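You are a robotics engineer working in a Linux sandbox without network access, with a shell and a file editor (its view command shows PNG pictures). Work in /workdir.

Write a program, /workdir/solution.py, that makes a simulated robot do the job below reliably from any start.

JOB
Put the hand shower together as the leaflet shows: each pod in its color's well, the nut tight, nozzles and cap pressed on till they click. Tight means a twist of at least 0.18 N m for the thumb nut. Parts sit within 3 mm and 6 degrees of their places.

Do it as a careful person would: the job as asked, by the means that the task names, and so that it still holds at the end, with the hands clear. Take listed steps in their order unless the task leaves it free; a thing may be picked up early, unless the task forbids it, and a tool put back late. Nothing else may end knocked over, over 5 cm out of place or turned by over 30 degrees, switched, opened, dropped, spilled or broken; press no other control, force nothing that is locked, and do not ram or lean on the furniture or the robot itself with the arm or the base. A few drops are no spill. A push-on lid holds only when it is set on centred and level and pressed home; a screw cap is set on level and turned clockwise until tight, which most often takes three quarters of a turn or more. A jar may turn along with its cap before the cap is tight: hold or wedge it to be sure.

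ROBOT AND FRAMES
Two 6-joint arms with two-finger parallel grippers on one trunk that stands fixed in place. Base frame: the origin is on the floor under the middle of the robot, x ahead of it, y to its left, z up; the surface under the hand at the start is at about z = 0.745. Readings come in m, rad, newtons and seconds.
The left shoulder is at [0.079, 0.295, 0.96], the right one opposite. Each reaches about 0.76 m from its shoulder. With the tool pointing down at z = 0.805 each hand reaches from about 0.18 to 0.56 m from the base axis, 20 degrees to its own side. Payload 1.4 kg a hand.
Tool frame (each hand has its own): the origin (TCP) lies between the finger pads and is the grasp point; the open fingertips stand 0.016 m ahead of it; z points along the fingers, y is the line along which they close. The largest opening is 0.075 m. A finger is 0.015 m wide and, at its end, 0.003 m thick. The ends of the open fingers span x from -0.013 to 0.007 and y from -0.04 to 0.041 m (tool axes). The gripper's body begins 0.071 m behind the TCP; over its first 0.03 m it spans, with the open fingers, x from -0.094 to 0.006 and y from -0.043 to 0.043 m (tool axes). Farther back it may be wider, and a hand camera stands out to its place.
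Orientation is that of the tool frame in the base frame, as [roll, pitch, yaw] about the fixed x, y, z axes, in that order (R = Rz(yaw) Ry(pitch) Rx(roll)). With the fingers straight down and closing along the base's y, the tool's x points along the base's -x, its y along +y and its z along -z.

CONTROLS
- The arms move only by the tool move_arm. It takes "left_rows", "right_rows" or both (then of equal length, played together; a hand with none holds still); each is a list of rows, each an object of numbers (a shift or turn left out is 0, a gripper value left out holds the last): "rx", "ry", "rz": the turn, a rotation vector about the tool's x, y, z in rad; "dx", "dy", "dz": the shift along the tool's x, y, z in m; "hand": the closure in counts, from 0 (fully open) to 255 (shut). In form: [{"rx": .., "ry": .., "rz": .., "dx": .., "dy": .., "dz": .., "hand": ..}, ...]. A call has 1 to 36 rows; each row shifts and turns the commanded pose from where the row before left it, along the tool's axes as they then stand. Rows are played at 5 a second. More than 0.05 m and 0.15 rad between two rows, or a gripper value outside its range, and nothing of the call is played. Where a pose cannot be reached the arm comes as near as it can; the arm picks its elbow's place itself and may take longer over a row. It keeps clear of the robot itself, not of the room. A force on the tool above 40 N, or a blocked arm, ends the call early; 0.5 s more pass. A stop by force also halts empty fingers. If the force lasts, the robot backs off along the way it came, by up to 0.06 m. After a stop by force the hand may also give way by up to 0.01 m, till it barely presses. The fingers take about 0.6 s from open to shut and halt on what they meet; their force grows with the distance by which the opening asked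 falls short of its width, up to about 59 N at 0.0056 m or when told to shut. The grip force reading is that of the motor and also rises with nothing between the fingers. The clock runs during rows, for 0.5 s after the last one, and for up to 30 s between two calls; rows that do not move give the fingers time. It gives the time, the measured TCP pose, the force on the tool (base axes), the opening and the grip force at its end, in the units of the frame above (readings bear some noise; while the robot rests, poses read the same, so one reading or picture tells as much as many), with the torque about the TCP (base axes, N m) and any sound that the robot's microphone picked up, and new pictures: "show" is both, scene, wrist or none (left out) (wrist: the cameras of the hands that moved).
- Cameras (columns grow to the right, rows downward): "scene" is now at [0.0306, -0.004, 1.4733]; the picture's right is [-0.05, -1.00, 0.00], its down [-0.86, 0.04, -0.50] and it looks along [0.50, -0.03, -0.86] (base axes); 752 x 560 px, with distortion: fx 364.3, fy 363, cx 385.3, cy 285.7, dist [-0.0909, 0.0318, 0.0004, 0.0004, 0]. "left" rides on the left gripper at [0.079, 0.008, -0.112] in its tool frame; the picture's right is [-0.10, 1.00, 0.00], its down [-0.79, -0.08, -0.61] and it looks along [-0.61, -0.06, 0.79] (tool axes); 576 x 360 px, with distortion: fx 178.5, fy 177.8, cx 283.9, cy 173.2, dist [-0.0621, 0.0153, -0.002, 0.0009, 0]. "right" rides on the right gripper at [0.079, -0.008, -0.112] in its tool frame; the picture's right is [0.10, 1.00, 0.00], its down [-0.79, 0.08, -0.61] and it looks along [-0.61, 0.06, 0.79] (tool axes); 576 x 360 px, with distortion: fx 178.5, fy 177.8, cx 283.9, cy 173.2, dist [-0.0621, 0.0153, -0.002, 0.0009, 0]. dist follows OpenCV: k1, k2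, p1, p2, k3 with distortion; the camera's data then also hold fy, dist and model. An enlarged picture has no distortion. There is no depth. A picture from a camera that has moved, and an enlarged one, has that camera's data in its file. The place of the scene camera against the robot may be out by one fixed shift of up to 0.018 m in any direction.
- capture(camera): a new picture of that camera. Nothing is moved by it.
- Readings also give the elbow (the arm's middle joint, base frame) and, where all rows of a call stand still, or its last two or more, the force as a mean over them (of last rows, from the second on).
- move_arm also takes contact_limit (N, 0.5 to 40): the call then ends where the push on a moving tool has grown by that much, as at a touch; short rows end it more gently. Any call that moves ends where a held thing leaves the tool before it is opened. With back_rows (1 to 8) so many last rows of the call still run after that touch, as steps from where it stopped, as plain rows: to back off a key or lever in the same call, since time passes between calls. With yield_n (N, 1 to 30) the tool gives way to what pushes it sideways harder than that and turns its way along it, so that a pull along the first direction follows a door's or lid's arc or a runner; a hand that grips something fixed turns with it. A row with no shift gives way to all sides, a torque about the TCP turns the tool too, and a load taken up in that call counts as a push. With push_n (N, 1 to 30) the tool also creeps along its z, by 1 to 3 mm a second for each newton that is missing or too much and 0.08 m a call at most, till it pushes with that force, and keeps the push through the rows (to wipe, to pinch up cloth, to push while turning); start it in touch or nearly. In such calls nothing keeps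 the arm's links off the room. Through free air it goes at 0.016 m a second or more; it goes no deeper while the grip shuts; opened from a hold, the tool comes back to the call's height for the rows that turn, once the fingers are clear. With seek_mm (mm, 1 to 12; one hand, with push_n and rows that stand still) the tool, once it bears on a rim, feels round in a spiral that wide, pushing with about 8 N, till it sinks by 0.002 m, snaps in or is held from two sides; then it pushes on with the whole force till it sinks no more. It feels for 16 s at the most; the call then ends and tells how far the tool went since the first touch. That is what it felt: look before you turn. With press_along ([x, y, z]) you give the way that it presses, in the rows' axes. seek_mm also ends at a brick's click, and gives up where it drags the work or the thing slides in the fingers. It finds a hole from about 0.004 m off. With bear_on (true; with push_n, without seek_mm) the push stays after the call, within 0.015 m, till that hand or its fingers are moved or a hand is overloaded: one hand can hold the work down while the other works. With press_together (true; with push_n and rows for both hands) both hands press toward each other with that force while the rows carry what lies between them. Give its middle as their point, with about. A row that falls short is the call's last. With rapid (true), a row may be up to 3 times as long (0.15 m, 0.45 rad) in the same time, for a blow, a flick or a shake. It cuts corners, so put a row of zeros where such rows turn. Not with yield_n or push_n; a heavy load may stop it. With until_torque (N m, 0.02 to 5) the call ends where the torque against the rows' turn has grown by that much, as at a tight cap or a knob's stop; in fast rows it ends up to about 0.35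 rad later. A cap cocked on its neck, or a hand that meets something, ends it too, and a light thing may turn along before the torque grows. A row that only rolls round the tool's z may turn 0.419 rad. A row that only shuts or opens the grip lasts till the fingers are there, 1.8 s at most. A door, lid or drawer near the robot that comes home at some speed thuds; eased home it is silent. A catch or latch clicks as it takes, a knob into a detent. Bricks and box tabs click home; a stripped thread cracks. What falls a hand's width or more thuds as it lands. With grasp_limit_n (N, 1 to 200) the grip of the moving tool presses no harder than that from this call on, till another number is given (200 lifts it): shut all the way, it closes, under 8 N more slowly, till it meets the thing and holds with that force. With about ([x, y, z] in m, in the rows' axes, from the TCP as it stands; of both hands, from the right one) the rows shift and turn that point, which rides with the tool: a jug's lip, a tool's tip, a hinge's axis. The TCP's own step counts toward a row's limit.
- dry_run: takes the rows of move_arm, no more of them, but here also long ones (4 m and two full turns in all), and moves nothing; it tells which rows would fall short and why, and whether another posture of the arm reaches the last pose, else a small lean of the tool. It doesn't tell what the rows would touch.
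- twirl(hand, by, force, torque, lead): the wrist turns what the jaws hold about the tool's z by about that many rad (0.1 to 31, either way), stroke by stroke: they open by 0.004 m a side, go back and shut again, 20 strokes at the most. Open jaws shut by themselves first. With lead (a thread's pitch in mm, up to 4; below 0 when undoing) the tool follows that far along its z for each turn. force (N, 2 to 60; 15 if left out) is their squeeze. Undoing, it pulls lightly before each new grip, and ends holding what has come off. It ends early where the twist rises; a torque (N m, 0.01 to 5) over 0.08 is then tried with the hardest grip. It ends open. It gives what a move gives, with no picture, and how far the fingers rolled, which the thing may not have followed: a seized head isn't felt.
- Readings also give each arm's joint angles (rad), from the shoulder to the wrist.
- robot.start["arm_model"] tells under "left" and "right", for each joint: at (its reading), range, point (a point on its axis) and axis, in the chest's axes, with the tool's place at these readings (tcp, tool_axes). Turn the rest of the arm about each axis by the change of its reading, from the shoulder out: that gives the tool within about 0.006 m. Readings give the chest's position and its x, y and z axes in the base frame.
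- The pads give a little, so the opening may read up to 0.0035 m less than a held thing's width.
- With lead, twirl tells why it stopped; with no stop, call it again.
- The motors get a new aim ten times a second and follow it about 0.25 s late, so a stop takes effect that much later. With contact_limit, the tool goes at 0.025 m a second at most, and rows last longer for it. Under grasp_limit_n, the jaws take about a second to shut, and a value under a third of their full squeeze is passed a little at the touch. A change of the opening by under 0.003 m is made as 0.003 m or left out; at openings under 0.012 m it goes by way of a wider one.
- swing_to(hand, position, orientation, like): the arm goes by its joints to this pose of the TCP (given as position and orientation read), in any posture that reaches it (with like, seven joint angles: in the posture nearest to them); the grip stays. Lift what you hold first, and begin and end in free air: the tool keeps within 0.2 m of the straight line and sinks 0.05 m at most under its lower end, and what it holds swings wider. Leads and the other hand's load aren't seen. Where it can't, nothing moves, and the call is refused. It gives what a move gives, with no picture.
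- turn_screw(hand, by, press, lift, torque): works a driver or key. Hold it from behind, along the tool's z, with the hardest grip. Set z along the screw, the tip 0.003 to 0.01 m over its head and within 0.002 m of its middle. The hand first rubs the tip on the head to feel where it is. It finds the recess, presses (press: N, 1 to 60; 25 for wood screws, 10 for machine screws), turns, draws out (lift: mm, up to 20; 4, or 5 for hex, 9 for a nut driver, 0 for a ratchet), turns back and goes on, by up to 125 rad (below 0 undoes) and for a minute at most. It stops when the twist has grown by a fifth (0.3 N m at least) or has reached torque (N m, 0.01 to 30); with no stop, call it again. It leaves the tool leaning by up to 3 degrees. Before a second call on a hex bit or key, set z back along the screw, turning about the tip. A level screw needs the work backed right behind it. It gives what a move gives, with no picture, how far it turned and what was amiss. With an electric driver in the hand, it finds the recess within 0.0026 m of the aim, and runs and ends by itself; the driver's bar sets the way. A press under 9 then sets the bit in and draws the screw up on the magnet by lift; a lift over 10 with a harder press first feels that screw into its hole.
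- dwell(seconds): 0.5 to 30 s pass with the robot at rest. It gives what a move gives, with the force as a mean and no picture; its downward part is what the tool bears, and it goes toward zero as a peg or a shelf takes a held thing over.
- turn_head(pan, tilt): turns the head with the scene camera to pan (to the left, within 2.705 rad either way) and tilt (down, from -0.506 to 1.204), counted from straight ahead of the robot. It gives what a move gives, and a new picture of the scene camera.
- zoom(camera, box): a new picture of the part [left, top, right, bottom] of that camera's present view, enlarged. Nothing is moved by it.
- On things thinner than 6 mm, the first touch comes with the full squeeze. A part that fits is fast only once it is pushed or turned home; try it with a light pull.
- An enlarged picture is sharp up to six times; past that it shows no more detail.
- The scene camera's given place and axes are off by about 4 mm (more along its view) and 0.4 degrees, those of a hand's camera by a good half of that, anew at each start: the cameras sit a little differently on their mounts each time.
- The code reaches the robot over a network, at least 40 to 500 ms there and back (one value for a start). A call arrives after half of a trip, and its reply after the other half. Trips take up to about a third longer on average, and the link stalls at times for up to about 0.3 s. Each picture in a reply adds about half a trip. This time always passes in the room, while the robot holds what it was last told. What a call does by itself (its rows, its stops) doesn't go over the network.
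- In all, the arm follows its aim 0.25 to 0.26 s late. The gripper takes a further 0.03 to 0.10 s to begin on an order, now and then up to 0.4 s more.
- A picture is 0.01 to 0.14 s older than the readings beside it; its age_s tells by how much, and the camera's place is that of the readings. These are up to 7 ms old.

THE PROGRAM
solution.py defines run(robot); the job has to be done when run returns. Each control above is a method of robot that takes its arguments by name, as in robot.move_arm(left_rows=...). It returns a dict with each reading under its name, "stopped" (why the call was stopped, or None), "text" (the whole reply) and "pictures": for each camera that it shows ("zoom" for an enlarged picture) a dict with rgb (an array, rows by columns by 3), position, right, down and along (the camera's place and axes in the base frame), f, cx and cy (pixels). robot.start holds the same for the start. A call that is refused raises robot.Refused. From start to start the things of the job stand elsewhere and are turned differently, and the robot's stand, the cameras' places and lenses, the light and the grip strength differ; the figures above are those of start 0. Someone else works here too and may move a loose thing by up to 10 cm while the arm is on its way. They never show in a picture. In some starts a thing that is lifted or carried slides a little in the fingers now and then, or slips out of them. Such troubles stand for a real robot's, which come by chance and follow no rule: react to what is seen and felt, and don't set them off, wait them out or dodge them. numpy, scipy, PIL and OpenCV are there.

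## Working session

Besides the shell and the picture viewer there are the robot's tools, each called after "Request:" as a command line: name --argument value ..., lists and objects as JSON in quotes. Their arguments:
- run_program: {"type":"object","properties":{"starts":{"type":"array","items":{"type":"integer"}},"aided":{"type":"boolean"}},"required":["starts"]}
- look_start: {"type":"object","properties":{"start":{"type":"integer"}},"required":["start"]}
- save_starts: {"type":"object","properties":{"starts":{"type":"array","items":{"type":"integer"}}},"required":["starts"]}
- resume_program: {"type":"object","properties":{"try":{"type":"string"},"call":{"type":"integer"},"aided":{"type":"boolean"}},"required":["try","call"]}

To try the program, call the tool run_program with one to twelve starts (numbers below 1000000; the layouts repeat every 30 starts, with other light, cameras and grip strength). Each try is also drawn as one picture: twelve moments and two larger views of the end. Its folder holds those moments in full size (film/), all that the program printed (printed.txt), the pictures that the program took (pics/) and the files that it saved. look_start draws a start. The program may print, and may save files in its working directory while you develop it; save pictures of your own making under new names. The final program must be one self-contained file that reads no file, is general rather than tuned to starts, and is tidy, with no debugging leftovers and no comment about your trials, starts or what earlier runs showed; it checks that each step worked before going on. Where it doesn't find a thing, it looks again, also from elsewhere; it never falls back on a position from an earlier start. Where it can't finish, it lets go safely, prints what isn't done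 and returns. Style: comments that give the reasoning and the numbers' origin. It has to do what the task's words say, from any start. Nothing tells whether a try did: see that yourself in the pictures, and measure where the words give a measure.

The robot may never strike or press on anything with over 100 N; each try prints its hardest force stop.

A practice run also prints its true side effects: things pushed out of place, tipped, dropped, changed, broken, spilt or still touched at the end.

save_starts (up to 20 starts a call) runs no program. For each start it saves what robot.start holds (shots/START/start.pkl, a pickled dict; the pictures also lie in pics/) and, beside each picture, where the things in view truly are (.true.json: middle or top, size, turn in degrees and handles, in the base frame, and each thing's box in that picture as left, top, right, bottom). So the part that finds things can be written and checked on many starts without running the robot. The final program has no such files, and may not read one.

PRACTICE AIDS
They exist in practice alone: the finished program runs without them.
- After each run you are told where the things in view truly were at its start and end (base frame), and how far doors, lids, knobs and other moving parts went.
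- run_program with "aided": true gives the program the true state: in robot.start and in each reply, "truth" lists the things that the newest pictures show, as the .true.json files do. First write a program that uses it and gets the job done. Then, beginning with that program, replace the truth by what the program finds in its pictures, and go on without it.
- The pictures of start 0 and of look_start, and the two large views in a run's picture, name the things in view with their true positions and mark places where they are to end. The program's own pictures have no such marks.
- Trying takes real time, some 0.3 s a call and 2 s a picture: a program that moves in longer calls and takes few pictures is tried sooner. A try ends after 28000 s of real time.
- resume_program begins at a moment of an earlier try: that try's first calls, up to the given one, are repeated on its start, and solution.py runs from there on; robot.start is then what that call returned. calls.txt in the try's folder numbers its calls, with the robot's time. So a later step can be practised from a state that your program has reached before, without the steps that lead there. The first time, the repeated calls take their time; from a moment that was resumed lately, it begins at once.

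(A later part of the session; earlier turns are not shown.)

```bash
cd /workdir && cat parts/90_steps.py; cat dev/trace.py
```

```text
# ---------------------------------------------------------------- the leaflet's steps

class Job(Handler):
    SWEEP = 100 * DEG    # the wrist rolls this far either way; its limit is 118 degrees
    NUT_TURNS = 6.5      # from resting on the rod to the seat, at 1 mm a turn
    TIGHT = 0.29         # N m: the 0.18 asked for, and three times the reading's noise on top

    def work(self):
        self.persist(self.survey)
        self.persist(self.place_body)
        while self.todo:
            self.persist(self.assemble)
            if self.seats[-1].kind is THUMB:
                self.persist(self.tighten)
        self.park()

    def persist(self, step):
        """Do a step; after trouble clear the hands, look again and try anew."""
        for attempt in range(6):
            try:
                if attempt:
                    self.withdraw()
                    self.survey()
                return step()
            except (Trouble, self.robot.Refused) as trouble:
                print(f'Trouble: {trouble}.')
        raise Hopeless

    # -- step 1: the body goes where upright hands can work on it

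    def work_places(self):
        """Places for the body, best first, each with the parts that are in the way there."""
        table, body = self.table, self.table.body
        loose = np.array([(*part.xy, part.kind.radius * MM) for part in table.loose])
        found = []
        for x, y, twist in np.mgrid[0.28:0.52:0.01, -0.15:0.151:0.015, -24:25:8].reshape(3, -1).T:
            there = Part(SHOWER, (x, y), body.yaw + twist * DEG)
            # An upright hand reaches 0.48 m from its arm's hub.
            near, far = sorted(norm(there.xy - hand.hub) for hand in self.hands)
            spine = there.xy + np.outer(np.arange(0, 0.21, 0.02), ray(there.yaw))
            radius = np.where(np.arange(len(spine)) == 0, 62 * MM, 13 * MM)
            if near > 0.445 or (table.margin(spine) < radius).any():
                continue
            other_gaps, gaps = ((np.linalg.norm(spine[:, None] - things[:, :2], axis=2)
                                 - radius[:, None] - things[:, 2]).min(0)
                                for things in (table.others[:, [0, 1, 3]], loose))
            if other_gaps.min(initial=1) < 0.04:
                continue
            cost = (40 * max(0, near - 0.42) + 25 * max(0, far - 0.44) + 40 * max(0, far - 0.48)
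                    + np.where(gaps < 0.016, 1.2, 20 * np.maximum(0, 0.03 - gaps)).sum()
                    + abs(twist) / 100 + 0.5 * norm(there.xy - body.xy))
            found.append((cost, there, [part for part, gap in zip(table.loose, gaps) if gap < 0.016]))
        return [place[1:] for place in sorted(found, key=lambda place: place[0])]

    def place_body(self):
        body = self.table.body
        if not any(hand.calibrated for hand in self.hands):
            # The body cannot be mistaken for a neighbour, so the scene camera's error is found on it.
            ways = [(cost, hand, way) for hand in self.hands for cost, *way in self.planner.grasps(hand, body)]
            if not ways:
                raise Trouble('the body is out of reach')
            _, first, way = min(ways, key=lambda option: option[0])
            self.approach(first, body, way)
            for hand in set(self.hands) - {first}:
                hand.error[:2], hand.doubt[:2, :2] = first.error[:2], np.eye(2) * (7 * MM) ** 2
        for there, in_the_way in self.work_places()[:40]:
            target = Target(there.xy, 0, 55 * MM, np.array([there.yaw]))
            if norm(there.xy - body.xy) < 15 * MM and not in_the_way:
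                return
            for part in in_the_way:
                self.ferry(part, [there.tubes()])
            if self.shift(body, [target]):
                return
        raise Trouble('there is no place for the body')

    # -- steps 2 to 9: a part goes into its seat

    def free_seats(self, kind):
        places = [np.zeros(2)]
        if kind in PODS:
            places = [WELLS[self.well_colours.index(kind)]]
        if kind is SPRAY:
            twist = next(seat.twist for seat in self.seats if seat.kind is FRONT)
            places = [hole for hole in HOLES @ turn(UP * twist)[:2, :2].T
                      if all(norm(hole - seat.xy) > 10 for seat in self.seats if seat.kind is SPRAY)]
        return [Seat(kind, place, kind.seat) for place in places]

    def target(self, seat):
        body = self.table.body
        yaws = body.yaw + np.arange(4) * np.pi / 2 if seat.kind is FRONT else ROUND
        top = body.shape.tubes[:, 5].max() * MM
        return Target(seat.pose(body)[:2, 3], seat.height * MM, top + 12 * MM, yaws)

    def fetch(self, kind):
        """Take a part in such a way that it can be fitted; gives the hand and the seat."""
        parts = sorted((part for part in self.table.loose if part.kind is kind),
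                       key=lambda part: norm(part.xy - self.table.body.xy))
        if not parts:
            raise Trouble(f'the {kind.name} has not been seen')
        for _ in range(2):
            for seat in self.free_seats(kind):
                choice = self.planner.transfer(parts[0], self.target(seat), self.planner.STEEPEST)
                if choice:
                    self.take(choice[0], parts[0], choice[1])
                    return choice[0], seat
            self.ferry(parts[0])
        raise Trouble(f'no hand can take the {kind.name} to the body')

    def peek(self, hand):
        """The face plate hides the body from the camera, so it is held aside for the look."""
        away = bearing(-hand.true[:2, 0])
        asides = [55 * MM * np.r_[ray(away + angle * DEG), 0] for angle in (0, 45, -45, 90, -90, 135, -135)]
        aside = next((aside for aside in asides if hand.can_reach(shifted(hand.true, 1.2 * aside)).all()),
                     asides[-1])
        # The hand arrives in the direction in which it will return, so that the backlash stays put.
        hand.move(shifted(hand.true, 1.2 * aside), shifted(hand.true, aside), step=12 * MM)

    def gauge(self, hand, seat):
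        """See the held part and the body in one picture: the way to its seat, and its height."""
        body, kind = self.table.body, seat.kind
        picture = hand.look(np.vstack([around(hand.carried, kind, 5 * MM),
                                       around(seat.pose(body), kind, 12 * MM)]))
        if not hand.feel(picture, 0.7 * MM):
            self.check_hold(hand)
        if kind is not FRONT and not hand.measure(picture, body):
            self.sight(hand, body, 6 * MM)
        return seat.pose(body)[:2, 3] - hand.carried[:2, 3], hand.carried[2, 3] - TABLE

    def align(self, hand, seat, level):
        """Hold the part just above `level`, so that a dip takes it into its seat; gives its height."""
        foot = hand.grip[:3, 3]

        def hover(rise=0.0):
            there = seat.pose(self.table.body, level + 6 * MM + rise)
            return shifted(there, (*-6 * MM * hand.drift(foot), 0)) @ inverse(hand.grip)

        hand.move(hover(8 * MM), hover(), step=6 * MM)
        for attempts_left in range(4, -1, -1):
            miss, height = self.gauge(hand, seat)
            miss -= (height - level) * hand.drift(foot)
            askew = turn_vector(hover()[:3, :3] @ hand.true[:3, :3].T)
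            askew[2] *= bool(seat.kind.symmetry)
            far_off = norm(miss) > 5 * MM or not 0 < height - level < 11 * MM or norm(askew) > 2 * DEG
            if not attempts_left or not far_off and norm(miss) < 0.9 * MM:
                return height
            if far_off:
                hand.move(hover(14 * MM), hover(), step=6 * MM)
            else:
                hand.inch(miss, foot)

    def lower(self, hand, seat, height):
        hand.move(seat.pose(self.table.body, height) @ inverse(hand.grip), step=3 * MM, settle=False, rest=2)

    def works_in(self, hand, seat, level):
        """Stir the part until it has sunk below `level`; tells whether it has."""
        for radius in (8 * MM, 12 * MM, 16 * MM, None):
            miss, height = self.gauge(hand, seat)
            if height < level or radius is None or norm(miss) > 6 * MM:
                return height < level
            hand.stir(miss, hand.grip[:3, 3], radius)

    def slides_home(self, hand, seat):
        """Lead a loosely fitting part past its narrow places and down; tells whether it went."""
        first, *later = ((seat.height + entry) * MM for entry in seat.kind.entries)
        hand.dip(self.align(hand, seat, first) - first + 6 * MM, hand.grip[:3, 3])
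        # Only the readings tell the face plate's height, and under load they are up to 3 mm low.
        sunk = 4 * MM if seat.kind is FRONT else 1.2 * MM
        if not self.works_in(hand, seat, first - sunk):
            return False
        for level in later:
            self.lower(hand, seat, level - 8 * MM)
            if not self.works_in(hand, seat, level - sunk):
                return False
        if seat.kind is THUMB:
            seat.height += self.NUT_TURNS
        self.lower(hand, seat, (seat.height - 4) * MM)
        return self.works_in(hand, seat, (seat.height + 3) * MM)

    def clicks_home(self, hand, seat):
        """Set a nozzle or the cap on and press until it clicks; tells whether it did."""
        level = (seat.height + seat.kind.entries[0]) * MM
        hand.clicked = False
        hand.dip(self.align(hand, seat, level) - level + 5 * MM, hand.grip[:3, 3])
        miss, _ = self.gauge(hand, seat)
        if norm(miss) > 1.5 * MM:
            hand.stir(miss, hand.grip[:3, 3], 6 * MM)
        # They click at 10 to 14 N; the wrist buckles above 25 N.
        for force in (8, 14, 19, 23):
            if not hand.clicked:
                hand.press(force)
                self.gauge(hand, seat)  # DEV
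        return hand.clicked

    def rise_of(self, hand, seat):
        """Look at a part that has been let go: how far it is above its seat (inf if it is not there)."""
        body = self.table.body
        rest = assembled(other for other in self.seats if other is not seat)
        body.shape = rest + seat.kind.shape.moved(*seat.xy, seat.height, seat.twist)
        try:
            offset = hand.inspect(self.sight(hand, body, 3 * MM), body, seat, rest)
            if offset is not None and seat.kind.symmetry:
                seat.twist += offset[1]
        finally:
            body.shape = assembled(self.seats)
        return np.inf if offset is None else offset[0]

    def assemble(self):
        kind, body = self.todo[0], self.table.body
        hand, seat = self.fetch(kind)
        part = hand.held
        seat.twist = self.over(hand, self.target(seat)) - body.yaw
        for _ in range(3):
            seat.height = kind.seat
            if kind is FRONT:
                hand.move(seat.pose(body, self.target(seat).over) @ inverse(hand.grip))
                self.peek(hand)
            self.sight(hand, body, 5 * MM)
            if self.clicks_home(hand, seat) if kind.clicks else self.slides_home(hand, seat):
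                self.let_go(hand)
                gripped_at = hand.true
                hand.lift(30 * MM)
                rise = self.rise_of(hand, seat)
                if rise < 2.5 * MM or kind.clicks or True:
                    self.seats.append(seat)
                    self.todo.pop(0)
                    self.table.loose.remove(part)
                    body.shape = assembled(self.seats)
                    return
                hand.move(gripped_at)
                hand.shut()
                hand.held = part
                self.check_hold(hand)
            hand.lift((kind.seat + kind.entries[0] + 12) * MM + TABLE - hand.carried[2, 3])
        raise Trouble(f'the {kind.name} does not go home')

    # -- step 7: the nut is turned home

    def tighten(self):
        """Screw the nut down stroke by stroke, regripping it, until the twist is enough."""
        body, nut = self.table.body, self.seats[-1]
        hand = min(self.hands, key=lambda hand: norm(body.xy - hand.hub))
        outward = bearing(body.xy - hand.hub)

        def tool(axis, roll, tip):
            axes = turn(UP * (outward + roll)) @ DOWN
            return frame(np.r_[axis, TABLE + tip] - axes @ Hand.TIP, axes)

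        def arc(axis, end, tips, step):
            """A path from the present roll to `end`, in rows of `step` (rad)."""
            start = wrap(bearing(-hand.true[:2, 0]) - outward)
            rows = np.linspace((start, tips[0]), (end, tips[1]), int(abs(end - start) / step) + 2)
            return hand.reach(hand.asked([tool(axis, *row) for row in rows[1:]]))

        self.travel(hand, tool(body.xy, self.SWEEP, (nut.height + 30) * MM))
        if not hand.calibrated:
            hand.calibrate()
        hand.open((THUMB.width + 18) * MM)
        self.sight(hand, body, 5 * MM)
        idle = []        # the twist that the wrist's own friction shows
        for _ in range(20):
            # The fingertips stay well above the face plate's hub, which is as wide as the nut.
            tip = (nut.height + 5) * MM
            hand.follow(np.vstack([
                arc(body.xy, self.SWEEP, (tip + 4 * MM, tip + 12 * MM), 0.14),
                hand.reach(hand.asked([tool(body.xy, self.SWEEP, tip + up * MM) for up in (8, 4, 1, 0)]))]))
            rise = self.rise_of(hand, nut)
            hand.shut()
            if not hand.spans(THUMB):
                raise Trouble('the thumb nut is not in the fingers')
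            # The pads have centred the hand on the nut; across them the picture tells where it is.
            *axis, tip = apply(hand.true, Hand.TIP) - UP * TABLE
            axis += hand.true[:2, 0] * (hand.true[:2, 0] @ (body.xy - axis))
            roll, twist, strained = self.SWEEP, 0.0, 0.0
            while roll > -self.SWEEP:
                # The twist rises over some 25 degrees, and then the body would turn along.
                step = (6 if twist > 0.08 else 25 if nut.height < THUMB.seat + 1.2 else 200) * DEG
                strained += step * (twist > 0.08)
                end = max(roll - step, -self.SWEEP)
                try:
                    # Pushing down holds the body on the table.
                    hand.follow(arc(axis, end, (tip, tip), 0.13 if step > 1 else 0.07), settle=False,
                                push=7 + 10 * strained, rest=1, until_torque=0.22)
                    twist = hand.twist - np.median(idle or [0.05])
                except Stopped:
                    end, twist = wrap(bearing(-hand.true[:2, 0]) - outward), 0.1
                if step > 1 and twist < 0.08:
                    idle.append(hand.twist)
                nut.height = max(THUMB.seat, nut.height - (roll - end) / (2 * np.pi))
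                roll = end
                say('  roll %.0f twist %.2f h %.1f' % (roll / DEG, twist, nut.height), handstate(hand))  # DEV
                if twist > self.TIGHT or strained > 50 * DEG:
                    break
            hand.relax()
            hand.open((THUMB.width + 18) * MM)
            if twist > self.TIGHT or (strained > 50 * DEG and twist > 0.22):
                hand.lift(25 * MM)
                nut.height = THUMB.seat
                self.rise_of(hand, self.seats[-2])
                if self.rise_of(hand, nut) < 2 * MM or True:
                    return
                break
            if strained > 50 * DEG:
                break
        raise Trouble('the thumb nut does not get tight')


def run(robot):
    job = Job(robot)
    try:
        job.work()
        print('The hand shower is assembled.')
    except Hopeless:
        with contextlib.suppress(Trouble, robot.Refused):
            job.withdraw()
        with contextlib.suppress(Trouble, robot.Refused):
            job.park()
        loose_nut = job.seats and job.seats[-1].kind is THUMB
        print('Not done:', ', '.join(['tightening the thumb nut'] * bool(loose_nut)
                                     + [kind.name for kind in job.todo]))
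import copy,pickle,os,time,functools,traceback
np.set_printoptions(precision=1,suppress=True,linewidth=200,floatmode='fixed')
_log=open('log.txt','w',buffering=1);_state=dict(calls=0,clock=0,pics=0,depth=0,truth=None)
os.makedirs('fit',exist_ok=True)
def say(*a): print('%3d %5.0f'%(_state['calls'],_state['clock']),' '*_state['depth'],*a,file=_log)
class Spy:
    def __init__(s,r): s._r=r;s.start=r.start;s.Refused=r.Refused
    def __getattr__(s,n):
        f=getattr(s._r,n)
        def g(**k):
            r=f(**k);_state['calls']+=1;_state['clock']=r.get('clock',_state['clock'])
            if r.get('truth'): _state['truth']=r['truth']
            if r.get('pictures'): _state['pics']+=1
            if r.get('stopped'): say('STOPPED',r['stopped'])
            if r.get('sound') or r.get('sounds'): say('SOUND',r.get('sound'),r.get('sounds'))
            odd=[l for l in r['text'].splitlines() if not l.startswith(('left','right','clock','chest','head')) ] if n not in('zoom','capture') else []
            odd=[l for l in odd if not l.startswith('truth')]
            odd=[l for l in odd if not l.startswith(('stops so far','picture'))]
            if odd: say('TEXT',n,odd,[k for k in r if not k.startswith(('left','right','clock','chest','head'))])
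            return r
        return g
def short(v):
    if isinstance(v,Hand): return v.side
    if isinstance(v,Part): return '%s@%s'%(v.kind.name,v.xy*1e3)
    if isinstance(v,Kind): return v.name
    if isinstance(v,Seat): return v.kind.name
    if isinstance(v,Target): return 'T%s'%(v.xy*1e3)
    if isinstance(v,np.ndarray) and v.shape==(4,4): return str((v[:3,3]-[0,0,TABLE])*1e3)
    if isinstance(v,np.ndarray) and v.ndim==1 and len(v)<4 and abs(v).max()<1: return str(v*1e3)
    if isinstance(v,float): return '%.4g'%v
    if isinstance(v,(list,tuple)): return '('+','.join(short(x) for x in v[:4])+')'
    return str(v)[:40]
def traced(cls,names,after=None):
    for n in names.split():
        if not hasattr(cls,n): continue
        def mk(f,n):
            @functools.wraps(f)
            def g(self,*a,**k):
                if not after: say(n,*map(short,a))
                _state['depth']+=1
                try: r=f(self,*a,**k)
                except Exception as e:
                    _state['depth']-=1;say('!!',n,repr(e)[:150]);raise
                _state['depth']-=1
                if after: say(n,*after(self,a,r))
                return r
            return g
        setattr(cls,n,mk(getattr(cls,n),n))
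def handstate(h):
    r=h.reply;s='tcp%s'%((h.true[:3,3]-[0,0,TABLE])*1e3)
    if h.held: s+=' foot%s lean %.1f'%((h.carried[:3,3]-[0,0,TABLE])*1e3,lean(h.carried)/DEG)
    return s+' F%s Mz %.2f w %.1f'%(np.array(r.get(h.side+'_mean force',r[h.side+'_force'])),r[h.side+'_wrist_torque'][2],h.width*1e3)
_fit=Picture.fit
def fit(self,shape,pose_of,cov,hidden=None,blind=None,**k):
    m=_fit(self,shape,pose_of,cov,hidden,blind,**k);_state['match']=m
    if self.size[0]<1000:
        if not hasattr(self,'im'): self.im=np.clip(255*(self.rgb/255.)**0.7,0,255).astype(np.uint8);self.n=0;self.name='fit/%03d'%_state['calls'];self.rec=[]
        T=pose_of(m.x);P,D=shape.edges(inverse(T)[:3,3])
        if hidden is not None: P=P[~hidden(T,P)]
        col=[(0,255,0),(255,0,255),(255,255,0),(0,255,255)][self.n%4]
        for u in self.project(apply(T,P))[::2]: cv2.circle(self.im,tuple(int(round(a*16)) for a in u),10,col,-1,cv2.LINE_AA,4)
        cv2.putText(self.im,'%s q%.2f'%(self.name[4:],m.quality),(4,14+14*self.n),0,0.45,col,1,cv2.LINE_AA);self.n+=1
        cv2.imwrite(self.name+'.jpg',self.im[...,::-1],[cv2.IMWRITE_JPEG_QUALITY,92])
        self.rec.append(dict(T=T,x=m.x,cov=cov,q=m.quality,T0=pose_of(0*m.x),hand=_state.get('hand')))
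        pickle.dump(dict(pic=_state['pics'],f=self.focal,c=self.centre,rgb=self.rgb.astype(np.uint8),rec=self.rec,truth=_state['truth']),open(self.name+'.pkl','wb'))
    return m
Picture.fit=fit
_screens=Hand.screens
def screens(self,picture,with_held):
    _state['hand']=dict(side=self.side,width=self.width,mount=self.mount,grip=self.grip,held=self.held and self.held.kind.name,true=self.true,with_held=with_held)
    return _screens(self,picture,with_held)
Hand.screens=screens
def _view(s): cv2.imwrite('fit/view%03d.jpg'%_state['calls'],s.rgb[...,::-1].astype(np.uint8));return ''
def _m(): m=_state['match'];return 'q%.2f n%d'%(m.quality,m.count)
traced(Job,'survey approach take put ferry place_body assemble slides_home clicks_home peek tighten rake erect withdraw tamp')
traced(Hand,'inspect',lambda s,a,r:(a[2].kind.name,_m(),_state['match'].x*[1e3,1e3,1e3,1/DEG],'model h %.1f'%a[2].height))
traced(Overview,'find',lambda s,a,r:(_view(s),len(r),*map(short,r)))
traced(Job,'travel',lambda s,a,r:(a[0].side,'to',short(a[1]),handstate(a[0])))
traced(Hand,'move',lambda s,a,r:('to',short(a[-1]),handstate(s)))
traced(Hand,'inch',lambda s,a,r:(a[0]*1e3,handstate(s)))
traced(Hand,'shut press twist stir dip',lambda s,a,r:(*map(short,a),handstate(s)))
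traced(Job,'gauge',lambda s,a,r:(r[0]*1e3,'h %.1f'%(r[1]*1e3),handstate(a[0])))
traced(Hand,'calibrate',lambda s,a,r:(_m(),_state['match'].x*1e3))
traced(Hand,'measure',lambda s,a,r:(a[1].kind.name,_m(),'dx',_state['match'].x*[1e3,1e3,1/DEG,1e3,1e3,1e3,1/DEG,1/DEG],'at',a[1].xy*1e3,'%.1f'%(a[1].yaw/DEG),'err',s.error*[1e3,1e3,1e3,1/DEG,1/DEG]))
traced(Hand,'feel',lambda s,a,r:(_m(),'dx',_state['match'].x*np.repeat([1e3,1/DEG],3),'grip',s.grip[:3,3]*1e3))
_moves=[];_follow=Arm.follow
def follow(self,path,settle=True,**o):
    if 1: return _follow(self,path,settle,**o)
    d=dict(side=self.side,q0=self.q,aim0=self.aim,path=np.array(path),aims=self.leads(path),settle=settle,held=getattr(self,'held',None) and self.held.kind.name,call=_state['calls'])
    _follow(self,path,settle,**o);d.update(q=self.q,J=self.jacobian);_moves.append(d);pickle.dump(_moves,open('moves.pkl','wb'))
Arm.follow=follow
_KINDS=[SHOWER,*PODS,SPACER,PLATE,WHEEL,FRONT,THUMB,SPRAY,COVER]
def _enc(v,memo):
    if isinstance(v,Kind): return ('K',_KINDS.index(v))
    if isinstance(v,Hand) and memo.get('top'): return ('H',v.side)
    if isinstance(v,(Part,Shape,Table,Seat)):
        if id(v) in memo: return ('R',id(v))
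        memo[id(v)]=1;return ('O',type(v).__name__,id(v),{k:_enc(x,memo) for k,x in vars(v).items()})
    if isinstance(v,(list,tuple,set)): return ('L',type(v).__name__,[_enc(x,memo) for x in v])
    if isinstance(v,dict): return ('D',[(_enc(k,memo),_enc(x,memo)) for k,x in v.items()])
    return ('V',v)
def _dec(e,memo):
    t=e[0]
    if t=='K': return _KINDS[e[1]]
    if t=='H': return memo[e[1]]
    if t=='R': return memo[e[1]]
    if t=='O':
        o=object.__new__(globals()[e[1]]);memo[e[2]]=o;vars(o).update({k:_dec(x,memo) for k,x in e[3].items()});return o
    if t=='L': return dict(list=list,tuple=tuple,set=set)[e[1]](_dec(x,memo) for x in e[2])
    if t=='D': return {_dec(k,memo):_dec(x,memo) for k,x in e[1]}
    return e[1]
def checkpoint(job,tag=''):
    memo=dict(top=1);st={k:v for k,v in job.robot.start.items() if k!='pictures'}
    st['pictures']={c:{**p,'rgb':np.zeros((*p['rgb'].shape[:2],0))} for c,p in job.robot.start['pictures'].items()}
    job.table.inland=job.table.inland.astype(np.float16);d=dict(start=st,job={k:_enc(v,memo) for k,v in vars(job).items() if k not in('robot','hands','planner','scout')},
      hands=[{k:_enc(v,memo) for k,v in vars(h).items() if k not in('robot','reply','chain','lens')} for h in job.hands])
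    pickle.dump(d,open('ck_%d.pkl'%_state['calls'],'wb'));say('CHECKPOINT',tag)
def restore(robot,path):
    d=pickle.load(open(path,'rb'));spy=Spy(robot);spy.start=d['start'];job=Job(spy);memo={h.side:h for h in job.hands}
    for k,e in d['job'].items():
        v=_dec(e,memo)
        if k=='table': vars(job.table).update(vars(v))
        else: setattr(job,k,v)
    r=spy.dwell(seconds=0.5)
    for h,hd in zip(job.hands,d['hands']): vars(h).update({k:_dec(e,memo) for k,e in hd.items()});h.read(r)
    return job


_persist=Job.persist
def persist(self,step):
    _persist(self,step);checkpoint(self,step.__name__+' '+(self.seats[-1].kind.name if self.seats else ''))
Job.persist=persist
def print(*a,file=None):
    import builtins
    if file is None: say('PRINT',*a)
    builtins.print(*a,file=file)
_run=run
def run(robot):
    try: _run(Spy(robot))
    except Exception: say(traceback.format_exc()[-900:]);raise
```

```bash
cd /workdir; cat dev/mock.py; ls dev runs
```

```text
import glob,pickle,sys,time,json,os,traceback
exec(''.join(open(f).read() for f in sorted(glob.glob('/workdir/parts/*.py'))))
np.set_printoptions(precision=0,suppress=True,linewidth=200)
say=lambda *a:None;handstate=lambda h:''
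K={'body':SHOWER,'white':PODS[0],'black':PODS[1],'orange':PODS[2],'spacer':SPACER,'spreader':PLATE,'rotor':WHEEL,'face':FRONT,'nozzle':SPRAY,'nut':THUMB,'cap':COVER}
S={}
def send(self,aims,rest=0,hand=None,**o):
    for a in np.atleast_2d(aims):
        q0=self.q;self.q=np.clip(self.q,a-self.PLAY[0],a-self.PLAY[1]);S['rows']+=1
        if 'until_torque' in o: S['turn']+=abs(self.q[5]-q0[5])
    S['rows']+=rest+4;self.aim=a.copy();(self.pose,),(self.jacobian,)=self.chain.forward(self.q)
    self.twist=0.05+max(0,S['turn']-41)*0.75
    if hand is not None:
        j=S['job'];self.width=0.075*(1-hand/255)
        if hand==255: self.width=min(j.table.loose+[j.table.body],key=lambda p:norm(p.xy-self.true[:2,3])-p.kind.offset*MM).kind.width*MM if not(j.seats and j.seats[-1].kind is THUMB and S['turn']<41.3 and norm(j.table.body.xy-self.true[:2,3])<.02) else .0266
Arm.send=send
Hand.look=lambda s,p:S.__setitem__('rows',S['rows']+4);Hand.measure=Hand.feel=lambda *a:True;Hand.inspect=lambda *a:np.zeros(2)
def calibrate(s): s.calibrated=True
Hand.calibrate=calibrate
def press(s,f): s.clicked=True
Hand.press=press
_follow=Arm.follow
Arm.follow=lambda s,p,settle=True,push=0,**o:_follow(s,p,settle,0,**o)
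def survey(self):
    self.park()
    if self.table.body: return
    T=S['truth'];P=[]
    for t in T:
        for w,k in K.items():
            if w in t['name']:
                p=Part(k,t['centre'][:2],t['yaw']*DEG)
                if k is SHOWER: p.xy-=0.0745*ray(p.yaw);self.table.body=p
                else: self.table.loose.append(p)
    self.well_colours=PODS
    f=f"/workdir/runs/019_start{S['n']+60}/survey.pkl"
    if os.path.exists(f):
        ov=Overview(pickle.load(open(f,'rb'))['tiles']);F=ov.find(ORDER,BODY);self.table.inland,self.table.others=ov.ground(F)
        self.table.others[:,:2]+=self.table.body.xy-[p for p in F if p.kind is SHOWER][0].xy
    else: self.table.inland=np.tile((0.95-np.arange(800)*MM-min(t['centre'][0] for t in T)+.04)[:,None],(1,1400))
Handler.survey=survey
_take=Handler.take
def take(self,hand,part,way):
    S['log']+=' %s:%s%d'%(part.kind.name[:3],hand.side[0],round(way[1]/DEG));_take(self,hand,part,way)
Handler.take=take
_init=Handler.__init__
def init(self,r): _init(self,r);S['job']=self
Handler.__init__=init
def print(*a): S['log']+=' ['+' '.join(map(str,a))+']'
for n in map(int,sys.argv[1:]):
    class R:
        start=pickle.load(open(f'/workdir/shots/{n}/start.pkl','rb'))
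        class Refused(Exception): pass
    S.update(n=n,rows=0,turn=0,log='',truth=json.load(open(f'/workdir/shots/{n}/pics/000_scene.true.json'))['things']);t=time.time()
    try: run(R)
    except Exception: traceback.print_exc()
    sys.stdout.write('%d robot %.0fs cpu %.0fs body %s %s\n'%(n,S['rows']/5,time.time()-t,S['job'].table.body.xy*1e3,S['log']));sys.stdout.flush()
dev:
an1.py
an2.py
an3.py
an4.py
c1.py
c2.py
c3.py
c4.py
c5.py
c6.py
c7.py
c8.py
e20.py
e21.py
e22.py
exp1.py
exp2.py
exp3.py
exp4.py
exp5.py
exp6.py
exp7.py
g_body.py
geo2.py
mock.py
offplan.py
s1.py
s2.py
s3.py
s4.py
s5.py
show.py
trace.py

runs:
003_start4
004_start4
005_start4
006_start4
007_start4
007_start5
007_start6
008_start5
008_start9
009_start34
009_start35
009_start39
010_start34
010_start35
011_start34
011_start35
012_start34
012_start35
012_start41
013_start32
013_start34
013_start35
013_start37
014_start32
014_start34
014_start35
014_start37
015_start34
015_start35
015_start37
016_start35
016_start37
017_start35
018_start35
019_start60
019_start61
019_start63
019_start66
019_start67
019_start72
019_start73
019_start77
019_start80
019_start83
019_start85
019_start88
020_start103
020_start107
020_start90
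020_start91
020_start93
020_start96
021_start90
022_start103
022_start90
023_start90
```

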